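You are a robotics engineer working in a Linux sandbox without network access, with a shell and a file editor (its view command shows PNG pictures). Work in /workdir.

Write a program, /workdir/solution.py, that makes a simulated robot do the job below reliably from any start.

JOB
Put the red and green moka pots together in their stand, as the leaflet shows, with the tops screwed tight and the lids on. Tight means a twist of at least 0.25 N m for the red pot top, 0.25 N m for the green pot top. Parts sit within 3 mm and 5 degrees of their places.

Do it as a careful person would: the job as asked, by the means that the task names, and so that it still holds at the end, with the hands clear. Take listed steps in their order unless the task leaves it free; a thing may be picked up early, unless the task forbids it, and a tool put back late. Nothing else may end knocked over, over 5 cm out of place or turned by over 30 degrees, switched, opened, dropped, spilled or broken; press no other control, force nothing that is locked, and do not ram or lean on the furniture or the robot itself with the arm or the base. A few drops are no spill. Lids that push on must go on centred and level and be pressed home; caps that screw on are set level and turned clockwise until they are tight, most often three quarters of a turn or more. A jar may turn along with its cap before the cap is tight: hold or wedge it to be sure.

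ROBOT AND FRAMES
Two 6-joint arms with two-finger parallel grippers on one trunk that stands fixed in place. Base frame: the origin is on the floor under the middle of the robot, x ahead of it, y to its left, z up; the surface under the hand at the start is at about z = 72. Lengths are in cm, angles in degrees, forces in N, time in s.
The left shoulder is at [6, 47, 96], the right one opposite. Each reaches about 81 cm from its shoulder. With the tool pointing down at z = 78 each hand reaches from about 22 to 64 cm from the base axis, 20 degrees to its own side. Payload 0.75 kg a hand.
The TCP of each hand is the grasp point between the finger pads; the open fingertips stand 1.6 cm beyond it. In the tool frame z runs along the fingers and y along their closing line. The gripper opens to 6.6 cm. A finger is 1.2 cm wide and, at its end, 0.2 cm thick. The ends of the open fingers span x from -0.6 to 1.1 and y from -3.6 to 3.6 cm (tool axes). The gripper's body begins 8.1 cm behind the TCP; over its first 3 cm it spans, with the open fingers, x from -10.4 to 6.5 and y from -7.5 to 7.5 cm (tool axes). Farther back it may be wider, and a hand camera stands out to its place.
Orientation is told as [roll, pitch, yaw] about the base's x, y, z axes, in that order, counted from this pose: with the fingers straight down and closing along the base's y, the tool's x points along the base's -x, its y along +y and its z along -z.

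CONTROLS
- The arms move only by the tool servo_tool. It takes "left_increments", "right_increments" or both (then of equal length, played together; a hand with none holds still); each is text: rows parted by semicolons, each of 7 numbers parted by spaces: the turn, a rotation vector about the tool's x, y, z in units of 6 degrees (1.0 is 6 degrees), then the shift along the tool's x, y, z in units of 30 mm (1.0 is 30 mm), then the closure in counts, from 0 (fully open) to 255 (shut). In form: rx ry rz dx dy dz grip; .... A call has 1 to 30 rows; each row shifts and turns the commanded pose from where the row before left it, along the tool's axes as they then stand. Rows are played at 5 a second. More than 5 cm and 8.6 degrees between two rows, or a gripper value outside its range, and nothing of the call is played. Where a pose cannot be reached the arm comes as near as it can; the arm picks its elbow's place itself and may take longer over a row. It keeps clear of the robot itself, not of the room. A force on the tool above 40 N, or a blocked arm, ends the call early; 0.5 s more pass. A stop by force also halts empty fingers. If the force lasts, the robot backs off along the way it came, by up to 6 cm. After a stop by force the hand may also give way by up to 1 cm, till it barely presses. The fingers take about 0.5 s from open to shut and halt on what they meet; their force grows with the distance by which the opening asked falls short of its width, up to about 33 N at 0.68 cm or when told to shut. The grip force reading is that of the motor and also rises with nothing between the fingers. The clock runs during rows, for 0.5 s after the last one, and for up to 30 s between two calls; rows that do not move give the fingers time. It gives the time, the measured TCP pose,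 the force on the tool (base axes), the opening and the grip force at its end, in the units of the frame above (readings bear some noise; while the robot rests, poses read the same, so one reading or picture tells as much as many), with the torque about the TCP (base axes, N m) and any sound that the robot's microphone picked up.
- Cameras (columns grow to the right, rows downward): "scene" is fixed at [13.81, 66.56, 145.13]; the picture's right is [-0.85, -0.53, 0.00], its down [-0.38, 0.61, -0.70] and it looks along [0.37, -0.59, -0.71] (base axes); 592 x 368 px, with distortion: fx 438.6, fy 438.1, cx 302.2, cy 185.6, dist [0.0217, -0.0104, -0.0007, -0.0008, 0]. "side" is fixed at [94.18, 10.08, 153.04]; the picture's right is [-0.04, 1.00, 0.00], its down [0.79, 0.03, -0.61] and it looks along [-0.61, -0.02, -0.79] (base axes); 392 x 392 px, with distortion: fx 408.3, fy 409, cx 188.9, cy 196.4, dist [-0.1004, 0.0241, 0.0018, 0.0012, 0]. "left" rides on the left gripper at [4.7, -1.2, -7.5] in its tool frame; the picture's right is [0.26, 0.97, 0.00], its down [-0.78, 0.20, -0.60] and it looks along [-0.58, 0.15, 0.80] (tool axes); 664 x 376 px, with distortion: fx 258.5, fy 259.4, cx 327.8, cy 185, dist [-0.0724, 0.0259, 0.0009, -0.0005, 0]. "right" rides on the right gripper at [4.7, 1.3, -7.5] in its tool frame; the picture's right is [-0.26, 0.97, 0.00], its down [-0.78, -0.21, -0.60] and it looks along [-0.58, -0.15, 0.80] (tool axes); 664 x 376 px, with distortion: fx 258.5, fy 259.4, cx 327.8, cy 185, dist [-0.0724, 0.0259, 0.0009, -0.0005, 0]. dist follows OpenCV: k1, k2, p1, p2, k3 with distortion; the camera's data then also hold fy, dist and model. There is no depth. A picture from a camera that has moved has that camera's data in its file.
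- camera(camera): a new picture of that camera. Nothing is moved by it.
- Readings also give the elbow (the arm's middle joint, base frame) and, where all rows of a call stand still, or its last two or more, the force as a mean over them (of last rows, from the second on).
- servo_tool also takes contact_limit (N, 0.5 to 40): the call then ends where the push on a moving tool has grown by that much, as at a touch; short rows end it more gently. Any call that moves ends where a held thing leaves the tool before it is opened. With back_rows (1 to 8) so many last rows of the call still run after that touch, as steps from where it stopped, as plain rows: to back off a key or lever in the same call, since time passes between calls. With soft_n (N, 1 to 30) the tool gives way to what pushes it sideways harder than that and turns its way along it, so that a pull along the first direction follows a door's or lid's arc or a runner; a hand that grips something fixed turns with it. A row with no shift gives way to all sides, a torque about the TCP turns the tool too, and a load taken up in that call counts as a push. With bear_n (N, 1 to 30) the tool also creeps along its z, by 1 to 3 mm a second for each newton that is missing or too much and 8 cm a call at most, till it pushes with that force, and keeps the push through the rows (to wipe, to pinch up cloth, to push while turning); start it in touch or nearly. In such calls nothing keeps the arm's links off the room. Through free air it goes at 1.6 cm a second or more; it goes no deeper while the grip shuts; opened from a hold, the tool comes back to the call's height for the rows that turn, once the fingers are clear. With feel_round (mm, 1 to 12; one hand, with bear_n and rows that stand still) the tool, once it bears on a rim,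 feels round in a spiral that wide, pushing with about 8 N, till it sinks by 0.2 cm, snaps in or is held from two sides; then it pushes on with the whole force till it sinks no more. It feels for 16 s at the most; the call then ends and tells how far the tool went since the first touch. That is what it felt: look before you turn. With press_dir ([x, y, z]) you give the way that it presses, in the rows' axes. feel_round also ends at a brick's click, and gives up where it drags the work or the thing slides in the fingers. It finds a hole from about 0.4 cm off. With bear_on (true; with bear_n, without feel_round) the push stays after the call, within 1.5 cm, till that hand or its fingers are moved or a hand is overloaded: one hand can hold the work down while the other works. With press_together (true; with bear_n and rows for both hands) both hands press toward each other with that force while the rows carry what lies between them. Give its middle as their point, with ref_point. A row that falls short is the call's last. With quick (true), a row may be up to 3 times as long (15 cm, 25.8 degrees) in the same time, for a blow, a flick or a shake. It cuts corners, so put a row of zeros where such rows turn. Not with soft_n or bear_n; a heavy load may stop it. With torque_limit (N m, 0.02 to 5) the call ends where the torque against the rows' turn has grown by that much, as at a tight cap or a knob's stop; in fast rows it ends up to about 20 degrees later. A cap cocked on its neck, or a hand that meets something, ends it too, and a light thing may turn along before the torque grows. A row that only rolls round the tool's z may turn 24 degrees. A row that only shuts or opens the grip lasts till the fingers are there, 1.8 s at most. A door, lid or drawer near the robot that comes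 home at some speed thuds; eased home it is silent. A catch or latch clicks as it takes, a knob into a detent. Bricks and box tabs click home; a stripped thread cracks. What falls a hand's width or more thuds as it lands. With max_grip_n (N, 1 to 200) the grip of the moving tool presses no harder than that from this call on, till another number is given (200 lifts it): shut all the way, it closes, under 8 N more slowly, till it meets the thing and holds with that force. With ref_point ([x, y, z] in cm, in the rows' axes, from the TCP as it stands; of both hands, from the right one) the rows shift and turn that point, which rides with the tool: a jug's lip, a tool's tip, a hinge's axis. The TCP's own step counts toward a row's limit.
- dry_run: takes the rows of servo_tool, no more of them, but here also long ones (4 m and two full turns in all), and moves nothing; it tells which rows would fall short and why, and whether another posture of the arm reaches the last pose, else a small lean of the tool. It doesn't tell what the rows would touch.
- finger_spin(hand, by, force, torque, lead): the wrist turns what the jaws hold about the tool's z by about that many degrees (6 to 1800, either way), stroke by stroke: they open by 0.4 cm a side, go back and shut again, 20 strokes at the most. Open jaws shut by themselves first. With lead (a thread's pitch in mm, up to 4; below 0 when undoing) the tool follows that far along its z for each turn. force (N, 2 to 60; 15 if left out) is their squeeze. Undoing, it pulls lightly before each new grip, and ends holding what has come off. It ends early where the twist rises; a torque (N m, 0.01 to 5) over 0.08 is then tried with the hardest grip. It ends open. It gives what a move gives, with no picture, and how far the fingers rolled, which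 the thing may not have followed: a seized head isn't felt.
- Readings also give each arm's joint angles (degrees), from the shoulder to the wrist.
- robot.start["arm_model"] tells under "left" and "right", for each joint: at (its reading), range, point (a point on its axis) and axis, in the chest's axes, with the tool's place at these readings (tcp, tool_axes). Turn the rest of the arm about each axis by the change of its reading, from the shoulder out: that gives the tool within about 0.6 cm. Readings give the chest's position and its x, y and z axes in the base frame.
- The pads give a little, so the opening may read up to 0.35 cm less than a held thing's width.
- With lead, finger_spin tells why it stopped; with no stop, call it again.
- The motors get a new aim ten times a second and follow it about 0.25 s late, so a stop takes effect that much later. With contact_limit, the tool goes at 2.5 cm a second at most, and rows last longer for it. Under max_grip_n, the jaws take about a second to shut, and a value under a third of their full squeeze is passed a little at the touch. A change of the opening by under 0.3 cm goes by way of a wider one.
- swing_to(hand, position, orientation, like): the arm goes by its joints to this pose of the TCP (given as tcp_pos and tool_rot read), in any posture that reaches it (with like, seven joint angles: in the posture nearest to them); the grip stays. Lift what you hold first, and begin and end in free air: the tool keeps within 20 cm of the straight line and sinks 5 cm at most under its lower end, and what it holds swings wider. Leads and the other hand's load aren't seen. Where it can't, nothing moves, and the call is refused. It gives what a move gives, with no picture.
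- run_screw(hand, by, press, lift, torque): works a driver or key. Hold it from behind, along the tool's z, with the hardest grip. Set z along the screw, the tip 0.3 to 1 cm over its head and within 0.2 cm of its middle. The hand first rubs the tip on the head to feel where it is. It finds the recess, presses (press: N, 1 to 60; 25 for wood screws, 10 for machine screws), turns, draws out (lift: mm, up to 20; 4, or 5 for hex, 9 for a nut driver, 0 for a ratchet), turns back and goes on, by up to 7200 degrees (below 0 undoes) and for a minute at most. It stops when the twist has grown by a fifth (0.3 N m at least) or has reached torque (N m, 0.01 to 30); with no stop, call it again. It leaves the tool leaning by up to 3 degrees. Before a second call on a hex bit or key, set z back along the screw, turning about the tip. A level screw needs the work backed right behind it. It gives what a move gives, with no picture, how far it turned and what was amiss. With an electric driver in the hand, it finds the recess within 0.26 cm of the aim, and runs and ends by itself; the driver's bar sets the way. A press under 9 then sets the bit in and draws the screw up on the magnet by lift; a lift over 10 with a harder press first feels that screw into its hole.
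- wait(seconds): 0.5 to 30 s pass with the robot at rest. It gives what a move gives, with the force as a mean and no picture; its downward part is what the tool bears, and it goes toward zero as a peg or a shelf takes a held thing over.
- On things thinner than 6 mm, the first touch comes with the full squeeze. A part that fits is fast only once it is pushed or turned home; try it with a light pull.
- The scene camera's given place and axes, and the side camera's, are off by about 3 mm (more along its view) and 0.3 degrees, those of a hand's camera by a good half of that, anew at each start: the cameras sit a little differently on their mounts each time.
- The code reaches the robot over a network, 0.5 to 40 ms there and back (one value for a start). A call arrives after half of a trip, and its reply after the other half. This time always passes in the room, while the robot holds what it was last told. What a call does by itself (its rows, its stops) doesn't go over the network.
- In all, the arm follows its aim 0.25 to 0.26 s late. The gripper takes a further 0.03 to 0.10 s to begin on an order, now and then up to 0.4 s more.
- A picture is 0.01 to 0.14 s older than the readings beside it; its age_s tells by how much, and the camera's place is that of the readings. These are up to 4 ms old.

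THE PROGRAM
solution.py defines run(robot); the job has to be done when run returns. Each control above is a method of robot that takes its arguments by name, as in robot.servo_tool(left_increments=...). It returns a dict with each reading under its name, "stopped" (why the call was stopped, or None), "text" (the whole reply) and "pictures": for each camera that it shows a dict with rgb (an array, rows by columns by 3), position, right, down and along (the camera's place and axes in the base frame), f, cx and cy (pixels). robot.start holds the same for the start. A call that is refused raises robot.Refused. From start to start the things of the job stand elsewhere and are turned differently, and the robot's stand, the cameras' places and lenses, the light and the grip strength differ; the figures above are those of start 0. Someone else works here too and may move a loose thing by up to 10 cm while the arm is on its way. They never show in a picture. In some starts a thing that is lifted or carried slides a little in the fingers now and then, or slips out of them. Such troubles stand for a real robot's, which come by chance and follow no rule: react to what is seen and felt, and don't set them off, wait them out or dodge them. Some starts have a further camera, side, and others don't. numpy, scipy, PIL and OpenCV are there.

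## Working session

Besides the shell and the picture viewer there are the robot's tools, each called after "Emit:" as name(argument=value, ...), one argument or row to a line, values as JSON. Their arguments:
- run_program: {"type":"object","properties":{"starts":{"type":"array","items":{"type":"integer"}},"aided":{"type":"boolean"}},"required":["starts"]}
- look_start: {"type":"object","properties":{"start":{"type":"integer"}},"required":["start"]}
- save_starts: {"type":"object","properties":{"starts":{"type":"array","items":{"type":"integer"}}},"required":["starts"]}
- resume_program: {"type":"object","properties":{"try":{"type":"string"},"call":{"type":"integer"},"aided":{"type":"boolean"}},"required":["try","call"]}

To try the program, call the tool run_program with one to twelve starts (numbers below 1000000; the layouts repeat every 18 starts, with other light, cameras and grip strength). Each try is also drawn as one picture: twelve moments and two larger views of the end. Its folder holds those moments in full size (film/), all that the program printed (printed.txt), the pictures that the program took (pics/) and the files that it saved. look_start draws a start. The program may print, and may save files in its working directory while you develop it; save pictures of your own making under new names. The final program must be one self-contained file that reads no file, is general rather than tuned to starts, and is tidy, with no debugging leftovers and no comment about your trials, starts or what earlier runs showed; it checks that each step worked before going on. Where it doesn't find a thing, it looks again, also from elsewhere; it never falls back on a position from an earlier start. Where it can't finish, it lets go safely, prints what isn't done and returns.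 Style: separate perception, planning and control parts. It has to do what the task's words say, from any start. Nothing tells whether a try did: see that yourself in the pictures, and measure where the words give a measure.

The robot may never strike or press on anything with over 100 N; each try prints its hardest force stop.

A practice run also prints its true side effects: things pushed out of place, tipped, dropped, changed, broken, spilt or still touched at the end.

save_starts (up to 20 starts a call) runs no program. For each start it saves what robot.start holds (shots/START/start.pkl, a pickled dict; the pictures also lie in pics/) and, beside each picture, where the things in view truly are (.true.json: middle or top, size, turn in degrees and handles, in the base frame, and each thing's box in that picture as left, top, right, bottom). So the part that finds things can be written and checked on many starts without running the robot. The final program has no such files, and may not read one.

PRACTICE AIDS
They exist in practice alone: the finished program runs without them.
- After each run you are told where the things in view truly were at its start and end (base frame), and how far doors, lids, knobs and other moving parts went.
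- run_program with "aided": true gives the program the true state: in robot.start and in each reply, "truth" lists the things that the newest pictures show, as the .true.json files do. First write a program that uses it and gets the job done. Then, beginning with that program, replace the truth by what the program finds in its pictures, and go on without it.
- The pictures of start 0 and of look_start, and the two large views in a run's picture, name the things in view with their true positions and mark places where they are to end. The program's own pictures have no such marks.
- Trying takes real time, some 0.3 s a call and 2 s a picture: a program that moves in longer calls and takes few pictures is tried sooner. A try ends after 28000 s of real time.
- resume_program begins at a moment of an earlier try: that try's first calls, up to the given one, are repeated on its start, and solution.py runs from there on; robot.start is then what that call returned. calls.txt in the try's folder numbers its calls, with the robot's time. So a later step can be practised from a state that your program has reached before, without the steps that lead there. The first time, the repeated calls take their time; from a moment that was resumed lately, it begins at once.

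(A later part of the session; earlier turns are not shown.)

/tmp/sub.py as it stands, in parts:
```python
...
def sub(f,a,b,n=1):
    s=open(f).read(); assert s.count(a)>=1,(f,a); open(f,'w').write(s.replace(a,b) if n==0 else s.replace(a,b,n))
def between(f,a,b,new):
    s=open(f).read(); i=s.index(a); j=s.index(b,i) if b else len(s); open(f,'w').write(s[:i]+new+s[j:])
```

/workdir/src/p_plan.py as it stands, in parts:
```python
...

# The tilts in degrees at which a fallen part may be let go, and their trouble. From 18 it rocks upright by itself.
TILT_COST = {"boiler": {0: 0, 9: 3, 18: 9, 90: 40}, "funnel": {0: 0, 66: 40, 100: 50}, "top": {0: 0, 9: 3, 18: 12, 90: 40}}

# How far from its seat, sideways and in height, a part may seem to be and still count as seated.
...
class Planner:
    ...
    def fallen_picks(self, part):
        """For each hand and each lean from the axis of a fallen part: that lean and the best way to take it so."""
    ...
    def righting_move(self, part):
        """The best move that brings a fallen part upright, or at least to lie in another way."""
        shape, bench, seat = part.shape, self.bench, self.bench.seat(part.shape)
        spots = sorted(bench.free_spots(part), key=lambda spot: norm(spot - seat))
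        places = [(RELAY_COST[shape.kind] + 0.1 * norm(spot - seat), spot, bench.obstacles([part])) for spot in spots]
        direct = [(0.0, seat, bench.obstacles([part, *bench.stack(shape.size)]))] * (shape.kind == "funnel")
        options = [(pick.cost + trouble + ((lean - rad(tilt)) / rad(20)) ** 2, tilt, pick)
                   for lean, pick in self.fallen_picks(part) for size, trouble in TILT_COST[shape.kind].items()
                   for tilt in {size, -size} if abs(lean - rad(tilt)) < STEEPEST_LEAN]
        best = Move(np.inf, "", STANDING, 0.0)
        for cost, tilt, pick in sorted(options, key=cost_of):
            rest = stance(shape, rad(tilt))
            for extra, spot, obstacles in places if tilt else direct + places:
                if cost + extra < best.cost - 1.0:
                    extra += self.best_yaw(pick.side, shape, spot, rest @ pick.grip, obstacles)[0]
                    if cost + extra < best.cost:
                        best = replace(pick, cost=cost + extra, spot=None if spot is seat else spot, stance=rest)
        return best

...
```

```bash
cd /workdir; sed -n 80,250p src/p_plan.py
```

```text
    axes, height = hand_axes(0.0, lean), shape.height / 2
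    if shape.kind == "funnel":
        height = shape.height - 1.3 * (abs(lean) > np.pi / 2)
    return Pose(UP * height - axes[:, 2] * (TIP_DEPTH - 0.6), axes)


def stance(shape, tilt):
    """The pose of a part that rests at the origin with this tilt."""
    axes = turn([0.0, tilt, 0.0])
    return Pose(at_height(-axes[:, 2] * shape.height / 2, shape.foot_heights(axes[:, 2])), axes)


class Obstacles:
    """Upright cylinders, each as x, y, radius and the height of its top."""

    def __init__(self, cylinders):
        self.cylinders = np.array(cylinders, float).reshape(-1, 4)

    def clearance(self, points):
        x, y, radius, top = self.cylinders[self.cylinders[:, 3] > points[:, 2].min() - 4].T
        gaps = np.maximum(np.hypot(points[:, :1] - x, points[:, 1:2] - y) - radius, points[:, 2:] - top)
        return gaps.min(initial=4.0)

    def headroom(self, points, aside):
        """How far the points are above whatever is under them or within `aside`."""
        x, y, radius, top = self.cylinders.T
        near = np.hypot(points[:, :1] - x, points[:, 1:2] - y) < radius + aside
        return (points[:, 2:] - top)[near].min(initial=np.inf)


class Bench:
    """What is known about the things."""

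    def __init__(self, board, stand, parts):
        self.board, self.stand, self.parts, self.placed = board, stand, parts, set()
        self.floor = board.pose.point[2]

    def stack(self, size):
        """The parts of a pot that are in their places, from the bottom up."""
        return [self.parts[SHAPES[kind, size]] for kind in KINDS if SHAPES[kind, size] in self.placed]

    def loose(self):
        """The parts that aren't in their places yet, in the leaflet's order."""
        return [self.parts[SHAPES[kind, size]] for kind in KINDS for size in SIZES
                if SHAPES[kind, size] not in self.placed]

    def is_due(self, part):
        """Whether a part is the next one of its pot."""
        return KINDS.index(part.shape.kind) == len(self.stack(part.shape.size))

    def doubt(self, size):
        """Has the uppermost part of a pot looked at again. A top stays: it has caught on its boiler."""
        self.placed -= {part.shape for part in self.stack(size)[-1:] if part.shape.kind != "top"}

    def base(self, size):
        """The thing that the next part of a pot goes onto."""
        return ([self.stand] + self.stack(size))[-1]

    def pocket(self, size):
        return self.stand.pose.to_world([POCKETS[size][0], 0, 0])

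    def axis(self, size):
        return self.base(size).pose.point if self.stack(size) else self.pocket(size)

    def seat(self, shape):
        return at_height(self.axis(shape.size), self.floor + shape.seat)

    def align_stack(self, size, point):
        """Moves a pot to where it was seen. If its pocket is elsewhere, the stand has been dragged by that end."""
        if norm((point - self.pocket(size))[:2]) > POCKET_PLAY:
            along = POCKETS[size][0]
            yaw = bearing(along * (point - self.stand.pose.to_world([-2 * along, 0, 0])))
            self.move_stand(upright(point - along * level(yaw), yaw))
        for part in self.stack(size):
            part.pose = upright(at_height(point, part.pose.point[2]), part.pose.yaw)

    def move_stand(self, pose):
        """Moves the stand, and with it the pots if their pockets are then elsewhere."""
        turned = pose.yaw - self.stand.pose.yaw
        self.stand.pose = upright(at_height(pose.point, self.floor), pose.yaw)
        for shape in self.placed:
            part, pocket = self.parts[shape], self.pocket(shape.size)
            if norm((part.pose.point - pocket)[:2]) > POCKET_PLAY:
                part.pose = upright(at_height(pocket, part.pose.point[2]), part.pose.yaw + turned)

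    def settle(self, part):
        """Counts a part as placed if it sits right on its seat. Tells whether it does."""
        shape, seat, middle = part.shape, self.seat(part.shape), part.middle
        misses = norm((middle - seat)[:2]), abs(part.pose.point[2] - seat[2])
        if np.greater(misses, SEATING_PLAY[shape.kind]).any() or part.pose.tilt > rad(4.5):
            return False
        part.pose = upright(seat, part.pose.yaw)
        self.placed.add(shape)
        self.align_stack(shape.size, middle)
        return True

    def obstacles(self, without=()):
        cylinders = []

        def add(pose, places, radius, height):
            cylinders.extend((x, y, radius, z + height) for x, y, z in pose.to_world(np.array(places, float)))

        add(self.board.pose, HOLDERS, HOLDER_RADIUS, HOLDER_HEIGHT)
        add(self.board.pose, [np.add(rail, (0, y, 0)) for rail in RAILS for y in (-2, 0, 2)], 1.4, RAIL_HEIGHT)
        if self.stand not in without:
            add(self.stand.pose, [(x, y, 0) for x in np.linspace(-9.3, 9.3, 11) for y in (-3, 0, 3)], 1.45, STAND_SIZE[2])
        for shape, part in self.parts.items():
            if part not in without:
                add(part.pose, [(0, 0, 0)], shape.radius, shape.height)
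                if shape.kind == "top":
                    add(part.pose, [(shape.radius + x, 0, 0) for x in (0.7, 1.7, 2.7)], 0.7, shape.height - 0.4)
        return Obstacles(cylinders)

    def room_under(self, points):
        """How far the points are over the board, the low things at its ends and the leaflet behind it."""
        x, y, z = self.board.pose.to_local(points).T
        ends, leaflet = (np.abs(x) - BOARD_SIZE[0] / 2).clip(0, 4), 1.2 * (-y - BOARD_SIZE[1] / 2 - 3.0)
        return (z - np.maximum(ends, leaflet)).min()

    def free_spots(self, part):
        """Places on the board where a part can be set down."""
        obstacles = self.obstacles([part])
        room = part.shape.radius + (HANDLE_LENGTH + 0.7 if part.shape.kind == "top" else 1.5)
        x, y, radius, _ = obstacles.cylinders.T
        spots = self.board.pose.to_world([(x, y, 0.0) for x in range(-22, 23, 2) for y in range(-12, 13, 2)])
        return [spot for spot in spots if (np.hypot(spot[0] - x, spot[1] - y) - radius).min() > room]


@dataclass
class Move:
    """How one hand takes a part and sets it down."""
    cost: float
    side: str
    grip: Pose               # of the hand, with no yaw, if the part stood at the origin
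    yaw: float               # of the hand about the part's axis, as it takes the part
    spot: np.ndarray = None  # where the part is set down on the way, if it can't go straight to its seat
    stance: Pose = STANDING  # how it rests there
    rights: bool = False     # whether it has fallen over

    def hand_pose(self, pose):
        return pose @ upright(ORIGIN, self.yaw) @ self.grip


@dataclass
class Hold:
    """A part in a hand."""
    part: Thing
    move: Move
    grasp: Pose      # of the part, in the tool frame
    opening: float   # of the fingers
    view: View       # shows what the hand and the part hide from the camera
    misses: int = 0  # how often it didn't go into its place

    def hand_pose(self, foot, yaw):
        """Where the hand is, with this yaw, when the part rests at `foot`."""
        grip = upright(ORIGIN, -hand_yaw(self.grasp.axes.T)) @ self.grasp.inverse
        return upright(foot, yaw) @ self.move.stance @ grip


class Planner:
    def __init__(self, chains, bench):
        self.chains, self.bench = chains, bench

    def strain(self, side, pose, points, obstacles, least=0.2):
        """The cost of having the hand, given by its points, in this pose with at least that clearance."""
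        chain = self.chains[side]
        slack, bend = min(chain.slack(pose), chain.slack(pose.shifted(UP * 10)) + 0.5), deg(chain.bend(pose))
        if slack < 1.3 or not 14 < bend < 112 or abs(chain.roll(pose)) > rad(155):
            return np.inf
        body = pose.to_world(points[points[:, 2] < -3.0])
        clearance = min(obstacles.clearance(pose.to_world(points)), self.bench.room_under(body) - 0.5)
```

```bash
cd /workdir; cat src/x_arm.py src/e_fallen.py
```

```text
# ======================================================================================
# Control: one arm
# ======================================================================================

ROW_SHIFT, ROW_TURN = 3.0, rad(6.0)
SHOULDER = 1
SINKING_LEAD = rad(0.45)       # what the shoulder's command must be ahead for it to sink
RISING_LEAD = rad(-0.036)      # the same for rising, for each cm of reach
MOST_TRIM = rad(4.0)           # of any joint's command from its reading
COMPLIANCE = rad(1 / np.array([300, 250, 450, 100, 200, np.inf]))  # of each joint, for each N cm
FREE_PUSH, TOUCH_PUSH = 4.0, 7.2  # N that a sinking hand reads in free air, and when it has met something


class Arm:
    """Moves one hand in the calibrated frame and takes its pictures."""

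    def __init__(self, robot, readings, side):
        self.robot, self.readings, self.side = robot, readings, side
        chest = Pose(np.array(readings["chest position"]), nearest_rotation(np.array(readings["chest axes"]).T))
        self.chain = Chain(readings["arm_model"][side], chest)
        self.calibration = Calibration(self.chain)
        self.closure = 0
        self.forget_command()

    def read(self, name):
        return self.readings[f"{self.side}_{name}"]

    @property
    def read_pose(self):
        axes = Rotation.from_euler("xyz", self.read("tool_rot"), degrees=True).as_matrix() @ TOOL_DOWN
        return Pose(np.array(self.read("tcp_pos")), axes)

    @property
    def joints(self):
        """The joints' readings, refined by the finer reading of the tool's pose."""
        joints = rad(np.array(self.read("joint angles"))[MOVING_JOINTS])
        pose, jacobian, _ = self.chain.state(joints)
        weight = np.r_[[rad(0.03) / 0.01] * 3, [1.0] * 3]
        rows = np.vstack([jacobian * weight[:, None], np.eye(6)])
        wanted = np.r_[pose.error_to(self.read_pose) * weight, np.zeros(6)]
        return joints + np.linalg.lstsq(rows, wanted, rcond=None)[0]

    @property
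    def pose(self):
        return self.calibration.tool(self.joints)

    @property
    def opening(self):
        return self.read("grip_width")

    @property
    def push(self):
        """The upward force on the tool, with the joints' friction in it."""
        return self.read("contact_force")[2]

    @property
    def steady_push(self):
        """The push on a hand at rest, less the friction that then shows along the stretched arm."""
        return np.dot(self.read("contact_force"), UP - 0.28 * level(self.chain.heading(self.pose.point)))

    @property
    def twist(self):
        """The torque against a clockwise roll, with the joints' friction in it."""
        return self.read("moment")[2]

    def look(self):
        return self.view(self.robot.camera(camera=self.side)["pictures"][self.side])

    def view(self, picture):
        view = HandView(picture, self.side, self.joints, self.read_pose, self.opening)
        self.calibration.place(view)
        return view

    def play(self, commands, **options):
        """Plays a list of joint commands, a row or more each. Returns why it stopped, if it did."""
        rows, last = [], self.chain.pose(self.command)
        for joints in commands:
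            pose = self.chain.pose(joints)
            shift, spin = pose.point - last.point, turn_of(last.axes.T @ pose.axes)
            count = max(1, math.ceil(norm(shift) / 4.5), math.ceil(deg(norm(spin)) / 8.0))
            for i in range(count):
                local = shift @ last.axes @ turn(spin * i / count)
                numbers = np.r_[spin / ROW_TURN, local / ROW_SHIFT] / count
                rows.append(" ".join(f"{n:.5f}" for n in numbers))
            last = pose
        stopped = self.send(rows, **options)
        if not stopped:
            self.command = commands[-1]
        return stopped

    def send(self, rows, **options):
        for first in range(0, len(rows), 30):
            increments = "; ".join(f"{row} {self.closure}" for row in rows[first:first + 30])
            reply = self.robot.servo_tool(**{f"{self.side}_increments": increments}, **options)
            self.readings.update(reply)
            if reply["stopped"]:
                self.forget_command()
                return reply["stopped"]
        return None

    def forget_command(self):
        self.command, self.command_known = self.joints, False

    def shoulder_lead(self, joints, sinking):
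        wrist = self.chain.wrist(self.chain.pose(joints))
        return SINKING_LEAD if sinking else RISING_LEAD * norm((wrist - self.chain.shoulder)[:2])

    def follow(self, poses, fine=False, rest=0, **options):
        """Goes through the poses, with the shoulder's friction made up for.

        With `fine`, the trim that the other joints have been given stays.
        """
        offsets, last = self.calibration.offsets, self.joints
        trim, commands = np.clip(self.command - last, -MOST_TRIM, MOST_TRIM), []
        for pose in poses:
            joints = self.chain.solve(pose, last + offsets) - offsets
            change = joints[SHOULDER] - last[SHOULDER]
            if abs(change) > rad(0.1):
                lead = self.shoulder_lead(joints, change > 0)
                if abs(lead - trim[SHOULDER]) > rad(0.6) or not fine:
                    trim[SHOULDER] = lead
                    if not commands:
                        commands.append(last + trim)
            if not fine:
                trim[np.arange(6) != SHOULDER] *= 0.5
            commands.append(joints + trim)
            last = joints
        before = self.joints
        stopped = self.play(commands + commands[-1:] * rest, **options)
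        travel = (self.joints - before)[SHOULDER]
        if not (stopped or self.command_known) and abs(travel) > rad(1.0):
            self.command, self.command_known = self.joints, True
            self.command[SHOULDER] += trim[SHOULDER]
        return stopped

    def move(self, pose, step=3.0, **options):
        """Goes straight to `pose`, `step` cm a row, rolling the way that the wrist's range allows."""
        return self.follow(self.chain.line(self.pose, pose, step), **options)

    def error(self, goal, tip):
        """How far the point `tip` of the tool frame, and the tool's axes, are from `goal`."""
        pose = self.pose
        return np.r_[goal.to_world(tip) - pose.to_world(tip), pose.error_to(goal)[3:]]

    def nudge(self, error, tip, sink=0.0, gain=0.6):
        """One small step against the error, sideways and in angle, and `sink` cm down."""
        pose, jacobian, _ = self.chain.state(self.joints + self.calibration.offsets)
        jacobian[:3] += np.cross(jacobian[3:].T, pose.axes @ tip).T
        step = np.linalg.solve(jacobian, [0, 0, -sink, 0, 0, 0])
        weight = 1 / np.r_[0.04, 0.04, 0.4, rad([0.6, 0.6, 0.6])]
        rows = np.vstack([jacobian * weight[:, None], np.diag(1 / rad([1.0, 0.01, 1.0, 1.0, 1.0, 1.0]))])
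        wanted = np.r_[error * [1, 1, 0, 1, 1, 1] * weight, np.zeros(6)]
        return self.play([self.command + step + gain * np.linalg.lstsq(rows, wanted, rcond=None)[0]])

    def settle(self, goal, tip=(0, 0, 0), within=0.06, angle=rad(0.8), tries=10):
        """Brings the point `tip` of the tool frame over or under where `goal` has it."""
        for attempt in range(tries + 1):
            error = self.error(goal, tip)
            if norm(error[:2]) < within and norm(error[3:]) < angle:
                return True
            if attempt == tries or self.nudge(error, tip):
                return False

    def sink(self, goal, tip=(0, 0, 0), within=0.1, step=0.25):
        """Sinks to `goal` in small steps, keeping in line, unless it meets something first.

        Returns the height that is left.
        """
        waited = 0
        for count in range(80):
            error = self.error(goal, tip)
            if -error[2] < 0.08 or (count and self.push > TOUCH_PUSH):
                break
            waited = waited + 1 if norm(error[:2]) > within and waited < 3 else 0
            if self.nudge(error, tip, 0.0 if waited else min(step, max(-error[2] * 0.7, 0.1))):
                break
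        return -self.error(goal, tip)[2]

    def rise(self, height, tip=(0, 0, 0), step=0.5):
        """Rises in small steps, keeping in line."""
        goal, command = self.pose.shifted(UP * height), self.command.copy()
        command[SHOULDER] = self.joints[SHOULDER] + 0.8 * self.shoulder_lead(self.joints, False)
        stopped = self.play([command])
        for _ in range(30):
            error = self.error(goal, tip)
            if stopped or error[2] < 0.1:
                break
            stopped = self.nudge(error, tip, -step)
        return stopped

    def bear(self, force, below=0.0):
        """Adds about this force to what the hand bears on a point so far below its TCP."""
        jacobian = self.chain.state(self.joints)[1]
        return self.play([self.command + COMPLIANCE * (np.r_[force, np.cross(force, UP * below)] @ jacobian)])

    def press(self, force):
        """Presses straight down with about this force, until the hand is relaxed or stopped."""
        for _ in range(8):
            missing = min(force + FREE_PUSH - self.steady_push, 9.0)
            if missing < 1.5 or self.bear(-0.75 * missing * UP):
                return

    def still_presses(self):
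        """Whether a press has lasted. An overload between two calls ends it and resets the command."""
        if self.steady_push < TOUCH_PUSH:
            self.forget_command()
        return self.steady_push >= TOUCH_PUSH

    def relax(self):
        """Stops pressing on whatever the hand touches."""
        if self.steady_push > 18.0:
            self.play([self.command + (self.joints - self.command) / 4])
            self.still_presses()
        return self.play([self.joints])

    @property
    def roll_angle(self):
        """How far the hand is rolled counter-clockwise from the middle of its range."""
        return self.chain.roll(self.pose)

    @property
    def roll_room(self):
        """How far the hand can still roll clockwise."""
        return self.roll_angle + ROLL_RANGE

    def roll(self, angle, rest=0, **options):
        """Rolls the hand clockwise, if the angle is above zero."""
        if angle <= 0:
            return None
        clockwise = np.r_[np.zeros(5), np.sign(self.chain.axes[-1] @ self.chain.tool.axes[:, 2])]
        steps = np.linspace(0, angle, math.ceil(angle / rad(7.9)) + 1)[1:]
        commands = [self.command + clockwise * step for step in steps]
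        return self.play(commands + commands[-1:] * rest, **options)

    def rest(self, rows):
        return self.play([self.command] * rows)

    def aim_opening(self, width):
        """Sets the opening that the fingers take with the next move."""
        self.closure = int(np.clip(round(255 * (1 - width / OPEN_WIDTH)), 0, 255))

    def set_opening(self, width, force=200):
        self.aim_opening(width)
        return self.play([self.command], max_grip_n=force)



# ======================================================================================
# Perception: parts that have fallen over
# ======================================================================================

METAL = (-0.2, 0.0, 0.0)
DIRECTIONS = 12  # that the edges in a picture are sorted into


def sharp_edges(view):
    """For each direction, a picture of how clearly a sharp edge runs across it. Shadows have soft edges."""
    sharp = cv2.GaussianBlur(view.tone, (0, 0), 0.7) - cv2.GaussianBlur(view.tone, (0, 0), 3.0)
    by_x, by_y = (cv2.Sobel(sharp, -1, *order) for order in ((1, 0), (0, 1)))
    squared, doubled = cv2.cartToPolar((by_x ** 2 - by_y ** 2).sum(2), 2 * (by_x * by_y).sum(2))
    merit = 255 * view.free * squared / (squared + 0.1 ** 2)
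    return [np.uint8(merit * (2 * np.cos(doubled - 2 * np.pi * i / DIRECTIONS) - 1).clip(0)) for i in range(DIRECTIONS)]


def hue_marks(view, tint):
    """A picture of where the view shows this hue rather than the board's or the stand's."""
    fits = [likeness(view.tint * [1, 1, 0], np.multiply(hue, [1, 1, 0])) ** 2 for hue in (tint, BOARD_TINT, WOOD)]
    marks = np.float32(fits[0] / (sum(fits) + 0.1))
    return (cv2.blur(marks, (21, 21)) - 0.5 * cv2.blur(marks, (151, 151))).clip(0)


class Contour:
    """The edges that a round part shows to a camera, whichever way it lies: its two sides and its rings."""

    def __init__(self, shape, spacing):
        corners = np.array([(0.0, *corner) for corner in shape.profile])
        sides = [Outline.lines(list(zip(side, side[1:])), spacing * 0.7) for side in (corners, corners * [1, -1, 1])]
        self.outline = sides[0] + sides[1]
        self.faces = np.tile([1.0, 0.0, -0.7], (2, len(self.outline.points), 1))  # on either side of each edge
        for ring, end, side in [(shape.profile[0], -1, 1), (shape.profile[-2], 0, 1),
                                (shape.rings[0], 1, 1), (shape.rings[1], 1, 0)]:
            outline = Outline.rings([ring], spacing)
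            faces = np.broadcast_arrays(UP * end, outline.points * [side, side, 0])
            self.outline, self.faces = self.outline + outline, np.hstack([self.faces, faces])
        self.groups = np.eye(3)[np.minimum(np.arange(len(self.outline.points)) // len(sides[0].points), 2)]

    def facing(self, eye, feet, axes):
        """For rows of feet and axes: the edges' points and tangents, and which of them show from `eye`."""
        across = unit(np.cross(axes, eye - feet))
        frames = np.stack([np.cross(across, axes), across, axes], 1)
        eyes = np.einsum("nij,nj->ni", frames, eye - feet)
        shown = np.any([eyes @ faces.T > (faces * self.outline.points).sum(1) for faces in self.faces], axis=0)
        return feet[:, None] + self.outline.points @ frames, self.outline.tangents @ frames, shown

    def shown(self, pose, eye):
        """The points and tangents that a part in this pose shows to an eye."""
        points, tangents, shown = self.facing(eye, pose.point[None], pose.axes[None, :, 2])
        return points[shown], tangents[shown]


class FallenSearch:
    """Looks for a part that lies any way up. A guess is given by the part's middle and its axis."""

    def __init__(self, views, shape):
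        self.views, self.shape, self.contour = views, shape, Contour(shape, 1.0)
        self.edges = [sharp_edges(view) for view in views]
        self.marks = [hue_marks(view, PAINT[shape.size] if shape.kind == "top" else METAL) for view in views]
        self.middle = 0.6 * shape.height

    def hue_scores(self, middles):
        seen = np.array([view.sees(middles) for view in self.views])
        marks = [sample(marks, view.project(middles)) for view, marks in zip(self.views, self.marks)]
        return (seen * marks).sum(0) / (seen.sum(0) + 1.0)

    def scores(self, middles, axes, slack):
        """How well each guess fits the hues, and the edges within `slack` pixels."""
        hits, lengths = np.zeros((2, len(middles), 3))
        for view, layers in zip(self.views, self.edges):
            box, rows = np.ones((slack, slack)), view.sees(middles)
            layers = np.float32([cv2.blur(cv2.dilate(layer, box), box.shape) for layer in layers]) / 255
            points, tangents, shown = self.contour.facing(view.camera.point, (middles - axes * self.middle)[rows], axes[rows])
            pixels = view.project(points)
            step_x, step_y = (view.project(points + 0.1 * tangents) - pixels).T
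            column, row = np.clip(pixels.round(), 0, np.array(view.free.shape[::-1]) - 1).astype(int).T
            direction = np.round(np.arctan2(step_x, -step_y) / np.pi * DIRECTIONS).astype(int) % DIRECTIONS
            length = shown.T * view.free[row, column] * np.hypot(step_x, step_y).clip(0, 1)
            hits[rows] += (length * (layers - 0.6 * layers.mean(0))[direction, row, column]).T @ self.contour.groups
            lengths[rows] += length.T @ self.contour.groups
        sizes = self.contour.groups.sum(0)
        shares = (hits + sizes * np.c_[hits.sum(1) / (lengths + 2 * sizes).sum(1)]) / (lengths + 2 * sizes)
        return (shares.clip(0).prod(1) * shares[:, 2] * self.hue_scores(middles)) ** 0.25

    def best(self, spots):
        """The best fit over any of these spots of the board."""
        random, floor = np.random.default_rng(0), spots[0, 2]
        ranked = spots[np.argsort(-self.hue_scores(spots + UP * self.shape.radius))]
        middles = ranked[random.geometric(1 / 200, 40000) % len(spots)]
        axes = unit(random.normal(size=middles.shape))
        axes[::20], axes[1::40] = -UP, UP
        middles[:, 2] += self.shape.foot_heights(axes) + self.middle * axes[:, 2]
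        middles[::3, 2] += random.uniform(0.0, STAND_SIZE[2], len(middles[::3]))
        for slack, count in ((7, 400), (7, 200), (5, 100), (5, 50), (3, 25), (3, 12), (3, 8)):
            order = np.argsort(-self.scores(middles, axes, slack))
            distinct = np.unique(np.c_[middles / 2, axes * 1.5][order].round(), axis=0, return_index=True)[1]
            best = order[np.sort(distinct)[:count]]
            guesses = zip(middles[best], axes[best])
            stray = np.c_[np.repeat(np.linspace(0, slack + 1, 40), len(best))]
            middles = random.normal(np.tile(middles[best], (40, 1)), 0.06 * stray)
            axes = unit(random.normal(np.tile(axes[best], (40, 1)), 0.03 * stray))
            middles[:, 2] = middles[:, 2].clip(floor - 0.3 + self.shape.foot_heights(axes) + self.middle * axes[:, 2])
        return max((self.fit(*guess) for guess in guesses), key=lambda fit: fit.support * fit.seen / (fit.seen + 0.1))

    def fit(self, middle, axis):
        across = level(bearing(axis) + np.pi / 2)
        pose = Pose(middle - axis * self.middle, np.c_[np.cross(across, axis), across, axis])
        return fit_outline(self.views, Contour(self.shape, 0.3), pose, [0.5, 0.5, 0.5, 0.2, 0.2, 1e-3],
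                           reaches=(5, 4, 3, 3, 2, 2, 1.5, 1.5))


def find_fallen(views, board, shape, cylinders):
    """The pose of a part that lies any way up on the board, or None. The cylinders are round the other things."""
    spots = board_points(board, 0.0)
    for x, y, radius, top in cylinders:
        for view in views:
            view.hide(Outline.rings([(radius, 0.0), (radius, 0.8)]).points + [x, y, board.point[2]])
        if top > board.point[2] + 4.0:
            spots = spots[norm(spots[:, :2] - [x, y], axis=1) > radius + 1.0]
    fit = FallenSearch(balanced(views, board), shape).best(spots)
    return fit.pose if fit.support > 0.38 and fit.seen > 0.1 else None
```

```bash
cd /workdir; cat exp/j1.py exp/go.py exp/dbg.py exp/drop2.py; echo ------; cat exp/pl2.py exp/pl4.py exp/dr4.py
```

```text
# dev wrapper: records pictures, fits, truth and job states
import time,traceback,copy,os,sys
NAMES={('boiler','large'):'large boiler',('boiler','small'):'small boiler',('funnel','large'):'large filled funnel',('funnel','small'):'small filled funnel',('gasket','large'):'large gasket',('gasket','small'):'small gasket',('plate','large'):'large filter plate',('plate','small'):'small filter plate',('top','large'):'red pot top',('top','small'):'green pot top',('lid','large'):'red pot lid',('lid','small'):'green pot lid'}
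G={'fits':[]};LOG=open('log.txt','w')
def log(*a): print(*a,file=LOG,flush=True)
def tfoot(thing):
    T=G['R'].truth;n=NAMES[thing.shape.kind,thing.shape.size] if thing.shape else 'pot stand'
    if n not in T: return None,None
    t=T[n];c=at_height(t['centre'],t['foot_top_z'][0])
    return (c+1.6*level(rad(t['yaw'])) if thing.shape and thing.shape.kind=='top' else c),t
_fit=fit_outline
def fit_outline(*a,**k):
    G.setdefault('all',[]).append(_fit(*a,**k));return G['all'][-1]
_measure=measure
def measure(view,thing,*a,**k):
    prior=thing.pose;G['all']=[];r=_measure(view,thing,*a,**k);f=next((x for x in G['all'] if x.pose is r),None) or max(G['all'],key=lambda x:x.support);c,t=tfoot(thing);who=sys._getframe(1).f_code.co_name;who2=sys._getframe(2).f_code.co_name
    i=len(G['R'].log)-1
    G['fits'].append(dict(kw=k,pic=i,who=who,who2=who2,key=thing.shape and (thing.shape.kind,thing.shape.size),prior=(prior.point,prior.axes),fit=(f.pose.point,f.pose.axes),support=f.support,seen=f.seen,free=np.packbits(view.free>.5),cal=G['job'].arms[view.side].calibration.values.copy()))
    log('  [%d #%d] %s/%s %s'%(i,G['R'].n,who2,who,thing),f.pose.point,'d',f.pose.point-prior.point,'tilt',deg(f.pose.axes[:2,2]).round(1),'sup %.2f seen %.2f'%(f.support,f.seen),'' if r else 'NONE','' if c is None else '| true %s off %s t%s y%s'%(c.round(1),f.pose.point-c,t['tilt'],t['yaw']))
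    return r
def state(job):
    b=job.bench;P=lambda p:(p.point,p.axes);h=job.hold
    return dict(arms={s:(a.calibration.values,a.command,a.command_known,a.closure) for s,a in job.arms.items()},side=job.arm.side,board=P(b.board.pose),stand=P(b.stand.pose),parts={(s.kind,s.size):P(p.pose) for s,p in b.parts.items()},placed=[(s.kind,s.size) for s in b.placed],tight=[(s.kind,s.size) for s in job.tight],aimed=[(s.kind,s.size) for s in job.screwed],home=job.stand_home,drags=job.drags,hold=h and ((h.part.shape.kind,h.part.shape.size),dict(vars(h.move)),P(h.grasp)),model=job.readings['arm_model'])
def restore(job,S):
    for s,a in job.arms.items(): a.calibration.values,a.command,a.command_known,a.closure=S['arms'][s]
    job.arm=job.arms[S['side']]
    job.bench=b=Bench(Thing(BOARD_OUTLINE,Pose(*S['board'])),Thing(STAND_OUTLINE,Pose(*S['stand'])),{SHAPES[k]:Thing(Outline.rings(SHAPES[k].rings),Pose(*p),SHAPES[k]) for k,p in S['parts'].items()})
    b.placed={SHAPES[k] for k in S['placed']};job.tight={SHAPES[k] for k in S['tight']};job.screwed={SHAPES[k] for k in S.get('aimed',[])};job.stand_home=S['home'];job.drags=S['drags']
    job.planner=Planner({s:a.chain for s,a in job.arms.items()},b)
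    if S['hold']:
        k,m,g=S['hold'];job.hold=Hold(b.parts[SHAPES[k]],Move(**m),Pose(*g),job.arm.opening,job.arm.look());job.measure_hold(job.hold.view)
def wrapm(cls,name,before=None,after=None):
    f=getattr(cls,name)
    def g(s,*a,**k):
        n=G['R'].n
        if before: before(s,*a,**k)
        r=f(s,*a,**k)
        if after: after(s,n,r,*a,**k)
        return r
    g.__code__=g.__code__.replace(co_name=name);setattr(cls,name,g)
def brief(A):
    L=A.readings;d=A.side;P=A.pose
    return 'p %s F %s M %s w %s %s'%(P.point,L[d+'_contact_force'],L[d+'_moment'],L[d+'_grip_width'],L[d+'_finger_force'])
def b_step(job):
    n=G['R'].n+G['n0'];G['states'][n]=copy.deepcopy(state(job));log('== step at call',n,'t %.0f real %.0f'%(job.readings['time_s'],time.time()-G['t0']))
    if G.get('stop') and G['stop'](job): raise Impasse('dev stop')
wrapm(Job,'step',b_step)
wrapm(Job,'recover',lambda j,s,c:log('!! SETBACK',c,s,'| lost',s.lost))
wrapm(Planner,'move',after=lambda p,n,m,part:log('pick',part,'%s lean %.0f yaw %.0f cost %.1f spot %s'%(m.side,deg(math.atan2(m.grip.axes[0,2],-m.grip.axes[2,2])),deg(m.yaw),m.cost,m.spot),'RIGHTS hand tilt %.0f stance %.0f'%(deg(m.hand_pose(part.pose).tilt),deg(m.stance.tilt)) if m.rights else ''))
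wrapm(Job,'drag_stand',lambda j,s:log('drag',s))
wrapm(Arm,'settle',after=lambda A,n,r,goal,tip=(0,0,0),**k:log('  settle',r,G['R'].n-n,A.error(goal,tip)[:3],deg(A.error(goal,tip)[3:])))
wrapm(Arm,'sink',after=lambda A,n,r,goal,tip=(0,0,0),**k:log('  sink left %.2f'%r,G['R'].n-n,A.error(goal,tip)[:2],brief(A)))
def b_rise(A,*a,**k): G['p']=A.pose.point
wrapm(Arm,'rise',b_rise,lambda A,n,r,*a,**k:log('  rise',G['R'].n-n,A.pose.point-G['p'],r or ''))
wrapm(Arm,'set_opening',after=lambda A,n,r,*a,**k:log('  grip',a,brief(A),r or ''))
def b_roll(A,*a,**k): G['room']=A.roll_room
wrapm(Arm,'roll',b_roll,lambda A,n,r,ang,*a,**k:log('  roll %.0f did %.0f'%(deg(ang),deg(G['room']-A.roll_room)),k,'#',G['R'].n,brief(A),'tilt %.1f'%deg(A.pose.tilt),(r or '')[:90]))
wrapm(Arm,'press',after=lambda A,n,r,f:log('  press',f,G['R'].n-n,brief(A),'tilt %.1f'%deg(A.pose.tilt)))
wrapm(Job,'measure_hold',after=lambda j,n,r,v:log('    grasp',j.hold.grasp.point,deg(j.hold.grasp.axes[:2,2]).round(1)))
_run=run
def dev_run(robot,resume=None,stop=None):
    R=G['R']=Rec(robot);G.update(states={},t0=time.time(),n0=0,stop=stop)
    init=Job.__init__
    if resume:
        S=pickle.load(open('/workdir/runs/%s/states.pkl'%resume[0],'rb'))[resume[1]];G['n0']=resume[1];R.start=dict(R.start,arm_model=S['model'])
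        Job.first_survey=lambda job:restore(job,S)
    def init2(job,r): init(job,r);G['job']=job
    Job.__init__=init2
    try: _run(R)
    except Exception: traceback.print_exc(file=sys.stdout)
    finally:
        print('calls',R.n,'pics',len(R.log),'t',R.last['time_s'],'real %.0f'%(time.time()-G['t0']))
        pickle.dump(G['states'],open('states.pkl','wb'));R.save(fits=G['fits'])
def run(robot): dev_run(robot)
import pickle,time
np.set_printoptions(precision=2,suppress=True,linewidth=200)
class Rec:
    """records pictures and truth"""
    limit,most,t0=3600,2100,time.time()
    def __init__(s,robot):
        s.r=robot;s.start=robot.start;s.Refused=robot.Refused;s.last=dict(robot.start);s.log=[];s.truth={};s.tag='';s.n=0;s.note(robot.start);s.f=open('trace.txt','w')
    def note(s,r):
        for t in (r.get('truth') or []): s.truth[t['name']]=t
    def __getattr__(s,name):
        def f(**k):
            if time.time()-s.t0>s.limit or s.n>s.most: raise SystemError('dev limit')
            r=getattr(s.r,name)(**k);s.last.update(r);s.note(r);s.n+=1
            if name!='camera':
                d='left' if ('left_increments' in k or k.get('hand')=='left') else 'right'
                s.f.write(f"{s.n} {name} {d} rows {k.get(d+'_increments','').count(';')+1} { {a:b for a,b in k.items() if not a.endswith('increments')} } p {r.get(d+'_tcp_pos')} rot {r.get(d+'_tool_rot')} F {r.get(d+'_contact_force')} M {r.get(d+'_moment')} w {r.get(d+'_grip_width')} {r.get(d+'_finger_force')} {[l for l in r['text'].split(chr(10)) if not l.startswith(('left','right','chest','time','stops so'))]}\n");s.f.flush()
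            if name=='camera': s.log.append(dict(tag=s.tag,n=s.n,cam=k['camera'],pic=r['pictures'][k['camera']],truth=dict(s.truth),read={k:v for k,v in s.last.items() if k not in('pictures','text','truth')}))
            return r
        return f
    def save(s,**k): pickle.dump(dict(log=s.log,model=s.start.get('arm_model'),**k),open('log.pkl','wb'))
def tr(R,*ns):
    for n in ns:
        t=R.truth[n];print('   truth',n,t['centre'],'yaw',t['yaw'],'tilt',t['tilt'],t['foot_top_z'])
def show(A,tag):
    L=A.readings;d=A.side;P=A.pose
    print(tag,'#',A.robot.n,'p',P.point,'rpy',Rotation.from_matrix(P.axes@TOOL_DOWN).as_euler('xyz',degrees=True).round(1),'F',L[d+'_contact_force'],'M',L[d+'_moment'],'w',L[d+'_grip_width'],L[d+'_finger_force'],[l[:150] for l in L['text'].split('\n') if not l.startswith(('left','right','chest','time','stops so'))] or '')
CALX={'left':np.array([0.27,0.48,-0.33,-1.76,1.48,1.54,0.14,0.03,0.11,0.11,-0.28,-0.03]),'right':np.array([0.67,0.26,0,-1.15,-0.38,0.73,-0.08,0.08,-0.02,0.01,-0.11,-0.01])}
def arms0(robot):
    R=Rec(robot);rd=dict(robot.start)
    if 'arm_model' not in rd: rd['arm_model']=pickle.load(open('/workdir/shots/0/start.pkl','rb'))['arm_model']
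    out=[]
    for s in('left','right'):
        A=Arm(R,rd,s);x=CALX[s].copy();x[:6]=rad(x[:6]);x[9:]=rad(x[9:]);A.calibration.values=x;out.append(A)
    return R,*out
DEBUG=[]
# drop parts, then photograph the whole board
def fumble(job,rng,lo=50,hi=62):
    A=job.arm;h=job.hold;part=h.part;b=job.bench;kind=part.shape.kind
    s=rng.uniform(0,1)**2;aim=part.pose.point*(1-s)+b.seat(part.shape)*s
    aim=b.board.pose.to_world(np.clip(b.board.pose.to_local(aim),[-17,-9,0],[17,6,0]))
    lean=rad(rng.uniform(lo,hi)) if kind!='funnel' else h.move.lean+rad(rng.uniform(8,25))
    if kind!='funnel': lean=np.clip(h.move.lean-lean,rad(-42),1)
    best=None
    for _ in range(60):
        yaw=A.chain.heading(aim)+rad(rng.uniform(-130,130))
        p=job.planner.raised(Pose(at_height(aim,b.floor+5),hand_axes(yaw,lean)),*job.hand_and_load())
        if A.chain.slack(p.shifted(UP*8))>2 and 25<deg(A.chain.bend(p))<112: best=p;break
        aim=aim-0.3*level(A.chain.heading(aim))
    if best: job.travel(best);A.move(best.shifted(-UP*1.2),.5)
    part.pose=A.pose@h.grasp;job.hold=None;A.set_opening(6.6);A.rest(8);A.move(A.pose.shifted(UP*6),1.5);A.aim_opening(1.5)
def work(job):
    job.first_survey();R=G['R'];rng=np.random.default_rng(int(abs(job.bench.stand.pose.point[0])*1000));b=job.bench;G['drops']=[]
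    keys=[('funnel','large'),('funnel','small'),('boiler',SIZES[rng.integers(2)]),('top',SIZES[rng.integers(2)])]
    for key in keys:
        part=b.parts[SHAPES[key]]
        try:
            try: job.pick(part)
            except Setback as e:
                job.recover(e,1);job.pick(part)
            fumble(job,rng);A=job.arm
            point=at_height(part.pose.point,b.floor)
            poses=search_poses(A.chain,point,job.look_past_load());i0=len(R.log)
            for q in poses: job.look_past_load(q)
            t=R.truth[NAMES[key]];print(key,'from',part.pose.point.round(0),t['centre'],t['tilt'])
            G['drops'].append(dict(key=key,near=point,pics=list(range(i0,len(R.log)))))
            part.pose=upright(at_height(t['centre'],b.floor+1))
        except (Setback,Impasse) as e:
            print('skip',key,e)
            if job.hold: job.hold=None;job.arm.set_opening(6.6)
    i0=len(R.log);job.look_over_board(b.board.pose.point)
    for x in G['drops']: x.update(all=list(range(i0,len(R.log))),truth=R.truth[NAMES[x['key']]],state=copy.deepcopy(state(job)))
    pickle.dump(G['drops'],open('drops.pkl','wb'))
Job.work=work
Job.left_undone=lambda j:['experiment']
def run(robot): dev_run(robot)
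------
from off import *
import glob
S0=pickle.load(open('/workdir/shots/0/start.pkl','rb'))
def bench_of(S):
    b=Bench(Thing(BOARD_OUTLINE,Pose(*S['board'])),Thing(STAND_OUTLINE,Pose(*S['stand'])),{SHAPES[k]:Thing(Outline.rings(SHAPES[k].rings),Pose(*p),SHAPES[k]) for k,p in S['parts'].items()})
    b.placed={SHAPES[k] for k in S['placed']};return b
if __name__=='__main__':
  for r in sys.argv[1:]:
    for d in sorted(glob.glob(f'/workdir/runs/{r}*')):
        try: SS=pickle.load(open(d+'/states.pkl','rb'))
        except Exception: continue
        out=[]
        for n,S in SS.items():
            if S['hold']: continue
            b=bench_of(S)
            if not b.loose(): continue
            rd=dict(S0,arm_model=S['model']);ch={s:Arm(None,rd,s).chain for s in('left','right')}
            P=Planner(ch,b);part=b.loose()[0];m=P.move(part)
            if m is None: out.append(f'{part} NONE');continue
            c=ch[m.side];a=hand_pose(part.shape,part.pose.point,m.pick_yaw,m.lean);e=hand_pose(part.shape,b.seat(part.shape) if m.spot is None else m.spot,m.place_yaw,m.lean)
            R=P.route(m.side,a,e,hand_points(3),[part]);mb=min(deg(c.bend(p)) for p in [a]+R)
            if mb<22 or m.cost>9: out.append(f'{part} {m.side} lean {deg(m.lean):.0f} cost {m.cost:.1f} {"relay" if m.spot is not None else ""} bend {mb:.0f};')
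        print(d[-11:],*out,flush=True)
"""random fallen poses: chains of moves until upright"""
from pl2 import *
import time
rng=np.random.default_rng(1);kind=sys.argv[1];out=collections.Counter()
for d in sorted(glob.glob('/workdir/runs/03[013]*'))*2:
    try: SS=pickle.load(open(d+'/states.pkl','rb'))
    except Exception: continue
    done=set()
    for n,S in SS.items():
        b=bench_of(S)
        if S['hold'] or not b.loose(): continue
        part=b.loose()[0];sh=part.shape
        if sh.kind!=kind or sh in done: continue
        done.add(sh);rd=dict(S0,arm_model=S['model']);ch={s:Arm(None,rd,s).chain for s in('left','right')};P=Planner(ch,b);ob=b.obstacles([part]);p0=part.pose.point
        tilt=float(sys.argv[2])
        while True:
            s=rng.uniform()**2;p=at_height(p0*(1-s)+b.seat(sh)*s+rng.normal(0,2.5 if kind=='funnel' else 5,3),b.floor)
            part.pose=upright(p,rng.uniform(0,7))@stance(sh,rad(tilt))
            pts=part.pose.to_world(Outline.rings(sh.profile,.5).points)
            if ob.clearance(pts)>0 and (np.abs(b.board.pose.to_local(p)[:2])<[25,14.5]).all(): break
        res='loop'
        for k in range(5):
            m=P.move(part)
            if not np.isfinite(m.cost): res='none%d'%k;break
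            if m.stance.tilt<rad(30): res='ok%d'%(k+1);break
            a=m.hand_pose(part.pose);h=Hold(part,m,a.inverse@part.pose,0,None)
            spot,yaw=P.resting_place(h);e=h.hand_pose(spot,yaw)@h.grasp
            part.pose=upright(spot,bearing(e.axes[:,2]))@stance(sh,rad(65 if kind=='funnel' else 90))
        out[res]+=1
print(kind,tilt,dict(out))
from fv import *
import time
def things(x):
    return {SHAPES[k]:Thing(Outline.rings(SHAPES[k].rings),Pose(*p),SHAPES[k]) for k,p in x['state']['parts'].items()}
def overlay(v,sh,pose,half=60,scale=2):
    P,T,s=Contour(sh,.4).facing(v.camera.point,pose.point[None],pose.axes[:,2][None])
    return draw(v,Outline(P[s],None),upright([0,0,0]),scale,half=half)
def cases(run):
    for d in sorted(glob.glob(f'/workdir/runs/{run}*')):
        try: X=pickle.load(open(d+'/drops.pkl','rb'))
        except Exception: continue
        D=pickle.load(open(d+'/log.pkl','rb'))
        for x in X:
            S=x['state'];x['run']=d[-3:];n=NAMES[x['key']]
            if x['truth']['centre'][2]<70: continue
            ids=x['pics']+x['all'] if 'all' in x else list(range(x['pics'][0],x['pics'][1]))
            x['ids']=[i for i in ids if norm(np.subtract(D['log'][i]['truth'][n]['centre'],x['truth']['centre']))<.3]
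            x['V']=lambda ids: [view_of(D['log'][i],D['model'],S['arms'][D['log'][i]['cam']][0]) for i in ids]
            x['board']=Pose(*S['board']);x['off']=Pose(*S['stand']).point+UP*1.2-D['log'][20]['truth']['pot stand']['centre']
            x['bench']=Bench(Thing(BOARD_OUTLINE,x['board']),Thing(STAND_OUTLINE,Pose(*S['stand'])),things(x))
            yield x
def spots_of(b,part):
    o=b.obstacles([part]).cylinders;o=o[o[:,3]>b.floor+3]
    P=b.board.pose.to_world([(x,y,0) for x in np.arange(-27,27,.5) for y in np.arange(-16,16,.5)])
    return P[(np.hypot(P[:,:1]-o[:,0],P[:,1:2]-o[:,1])-o[:,2]).min(1)>1.0]
if __name__=='__main__':
  ims=[];lab=[];mode=sys.argv[2]
  for x in cases(sys.argv[1]):
    if x['key'][0] not in sys.argv[3:]: continue
    sh=SHAPES[x['key']];tr=x['truth'];b=x['bench'];spots=spots_of(b,b.parts[sh]);ids=x['ids']
    if mode=='near': ids=[i for i in ids if i not in x.get('all',[])];spots=spots[norm(spots-x['near'],axis=1)<13]
    if not ids: continue
    V=x['V'](ids);t=time.time()
    for X,Y,r,top in b.obstacles([b.stand,b.parts[sh]]).cylinders:
        for v in V: v.hide(Outline.rings([(r,b.floor),(r,min(top,b.floor+1))]).points+[X,Y,0])
    fit,score=FallenSearch(balanced(V,x['board']),sh).best(spots);pose=fit.pose
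    e=pose.to_world([0,0,sh.height/2])-tr['centre']-x['off']
    ok=norm(e)<(2.2 if sh.kind=='top' else .7) and abs(deg(math.acos(pose.axes[2,2]))-tr['tilt'])<7;N=globals().setdefault('N',[0,0]);N[int(ok)]+=1
    print('ok ' if ok else 'BAD',x['run'],x['key'],len(V),'score %.2f sup %.2f seen %.2f'%(score,fit.support,fit.seen),'err',e,'%.2f'%norm(e),'tilt %.0f'%deg(math.acos(pose.axes[2,2])),tr['tilt'],'dist %.0f'%norm((np.array(tr['centre'])-x['near'])[:2]),x['board'].to_local(tr['centre']).round(),'%.1fs'%(time.time()-t),flush=True)
    if ok: continue
    v=max(V,key=lambda v:v.sees(pose.to_world(hull_points(sh))).mean()-.01*norm(v.camera.point-pose.point));ims.append(overlay(v,sh,pose));lab.append(f"{x['run']} {x['key'][0]} {score:.2f}");c=tr['centre']+x['off'];v=max(V,key=lambda v:v.sees(c+hull_points(sh)-UP*3).mean());ims.append(draw(v,Outline(c[None],None),upright([0,0,0]),2,half=60));lab.append('true %d'%tr['tilt'])
  print(N);ims and mont(ims,'/workdir/v/m_%s_%s.png'%(mode,sys.argv[3]),6,1,lab)
```

```bash
cd /workdir; cat exp/off.py | head -30; python3 - <<'E'
import sys;sys.path.insert(0,'exp')
from sub import *
f='src/p_plan.py'
sub(f,'''# The tilts in degrees at which a fallen part may be let go, and their trouble. From 18 it rocks upright by itself.
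TILT_COST = {"boiler": {0: 0, 9: 3, 18: 9, 90: 40}, "funnel": {0: 0, 66: 40, 100: 50}, "top": {0: 0, 9: 3, 18: 12, 90: 40}}
''','''# The tilts in degrees at which a fallen part may be let go, and their trouble. From 18 it rocks upright by itself;
# from more it comes to lie with its rim toward the arm, and is then easier to take.
TILT_COST = {"boiler": {0: 0, 9: 3, -9: 3, 18: 9, -18: 9, -90: 40}, "top": {0: 0, 9: 3, -9: 3, 18: 12, -18: 12, -90: 40},
             "funnel": {0: 0, -66: 40, -100: 50, 66: 55, 100: 65}}
''')
sub(f,'''for lean, pick in self.fallen_picks(part) for size, trouble in TILT_COST[shape.kind].items()
                   for tilt in {size, -size} if abs''','''for lean, pick in self.fallen_picks(part) for tilt, trouble in TILT_COST[shape.kind].items()
                   if abs''')
E
cd exp; (time python3 pl4.py top 90) 2>&1 | grep -v '^$\|user\|sys' & python3 pl4.py funnel 65; wait
```

```text
"""offline: load the core + a log, rebuild views"""
import sys,pickle
sys.path.insert(0,'/workdir')
from mont import mont
exec(''.join(open('/workdir/'+f).read() for f in open('/workdir/src/ORDER').read().split()+['exp/dbg.py']))
class Fake:
    def __init__(s,l): s.l=l
    def camera(s,camera): return {'pictures':{camera:s.l['pic']}}
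def view_of(l,model,cal=None):
    rd=dict(l['read']);rd['arm_model']=model
    A=Arm(Fake(l),rd,l['cam']);x=CALX[l['cam']].copy();x[:6]=rad(x[:6]);x[9:]=rad(x[9:]);A.calibration.values=x if cal is None else cal
    return A.look()
def load(run):
    D=pickle.load(open(f'/workdir/runs/{run}/log.pkl','rb'));m=D['model'] or pickle.load(open('/workdir/shots/0/start.pkl','rb'))['arm_model']
    return D['log'],m
def draw(v,outl,pose,scale=3,crop=None,half=110):
    im=cv2.resize(v.rgb[:,:,::-1],None,fx=scale,fy=scale,interpolation=cv2.INTER_CUBIC)
    px=v.project(pose.to_world(outl.points))
    for p in px: cv2.circle(im,tuple(((p+.5)*scale-.5).round().astype(int)),1,(0,255,0),-1)
    c=(px.mean(0) if crop is None else np.array(crop))*scale
    im=cv2.copyMakeBorder(im,*[half*scale]*4,cv2.BORDER_CONSTANT);c=c.astype(int)
    return im[c[1]:c[1]+2*half*scale,c[0]:c[0]+2*half*scale]

NAMES={('boiler','large'):'large boiler',('boiler','small'):'small boiler',('funnel','large'):'large filled funnel',('funnel','small'):'small filled funnel',('gasket','large'):'large gasket',('gasket','small'):'small gasket',('plate','large'):'large filter plate',('plate','small'):'small filter plate',('top','large'):'red pot top',('top','small'):'green pot top',('lid','large'):'red pot lid',('lid','small'):'green pot lid'}
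def foot(T,key):
    t=T[NAMES[key]];c=at_height(t['centre'],t['foot_top_z'][0])
    return c+1.6*level(rad(t['yaw'])) if key[0]=='top' else c
funnel 65.0 {'ok1': 68, 'ok2': 34, 'none0': 3, 'loop': 4, 'ok3': 1}
top 90.0 {'ok1': 79, 'ok2': 14, 'loop': 10, 'none0': 5}
real	0m33.199s
```

```bash
cd /workdir; python3 - <<'E'
import sys;sys.path.insert(0,'exp')
from sub import *
f='src/p_plan.py'
between(f,'# The tilts in degrees at which','# How far from its seat','''# The tilts in degrees at which a fallen part may be let go, and their trouble. From 18 it rocks upright by itself.
# From more it comes to lie, at best with its rim toward the arm, and is taken anew.
POT_TILTS = {0: 0, 9: 3, -9: 3, 18: 10, -18: 10, -90: 40, 90: 55}
TILT_COST = {"boiler": POT_TILTS, "top": POT_TILTS, "funnel": {0: 0, -66: 40, -100: 50, 66: 55, 100: 65}}

''')
E
sed -n 20,36p src/p_plan.py; cat exp/sub.py; ls runs/035_start131; cat runs/035_start131/printed.txt; grep -i -l spil runs/*/*.txt | head
```

```text
# The lean in degrees that counts as one unit of trouble, and the trouble of setting a part down on the way.
EASY_LEAN = {"boiler": 12, "funnel": 14, "gasket": 11, "plate": 14, "top": 12, "lid": 16}
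RELAY_COST = {"boiler": 4, "funnel": 12, "gasket": 3, "plate": 4, "top": 4, "lid": 3}
STEEPEST_LEAN = rad(49)

# The tilts in degrees at which a fallen part may be let go, and their trouble. From 18 it rocks upright by itself.
# From more it comes to lie, at best with its rim toward the arm, and is taken anew.
POT_TILTS = {0: 0, 9: 3, -9: 3, 18: 10, -18: 10, -90: 40, 90: 55}
TILT_COST = {"boiler": POT_TILTS, "top": POT_TILTS, "funnel": {0: 0, -66: 40, -100: 50, 66: 55, 100: 65}}

# How far from its seat, sideways and in height, a part may seem to be and still count as seated.
SEATING_PLAY = {"boiler": (0.8, 0.35), "funnel": (0.8, 0.45), "gasket": (0.35, 0.35),
                "plate": (0.4, 0.6), "top": (0.8, 0.6), "lid": (0.6, 0.35)}
POCKET_PLAY = 0.35  # the same for a pot and the middle of its pocket


def cost_of(option):
import os
os.chdir('/workdir')
def sub(f,a,b,n=1):
    s=open(f).read(); assert s.count(a)>=1,(f,a); open(f,'w').write(s.replace(a,b) if n==0 else s.replace(a,b,n))
def between(f,a,b,new):
    s=open(f).read(); i=s.index(a); j=s.index(b,i) if b else len(s); open(f,'w').write(s[:i]+new+s[j:])
calls.txt
drops.pkl
film
film.png
log.pkl
log.txt
pics
printed.txt
solution.py
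states.pkl
trace.txt
('funnel', 'large') from [ 56. -11.  76.] [53.7, -10.4, 74.7] 65
skip ('funnel', 'small') the small funnel can't be found
('boiler', 'small') from [41. -4. 78.] [36.9, -11.6, 75.7] 90
('top', 'small') from [ 47. -14.  77.] [49.9, -8.2, 75.2] 89
Not done: experiment
calls 295 pics 115 t 457.4 real 318
```

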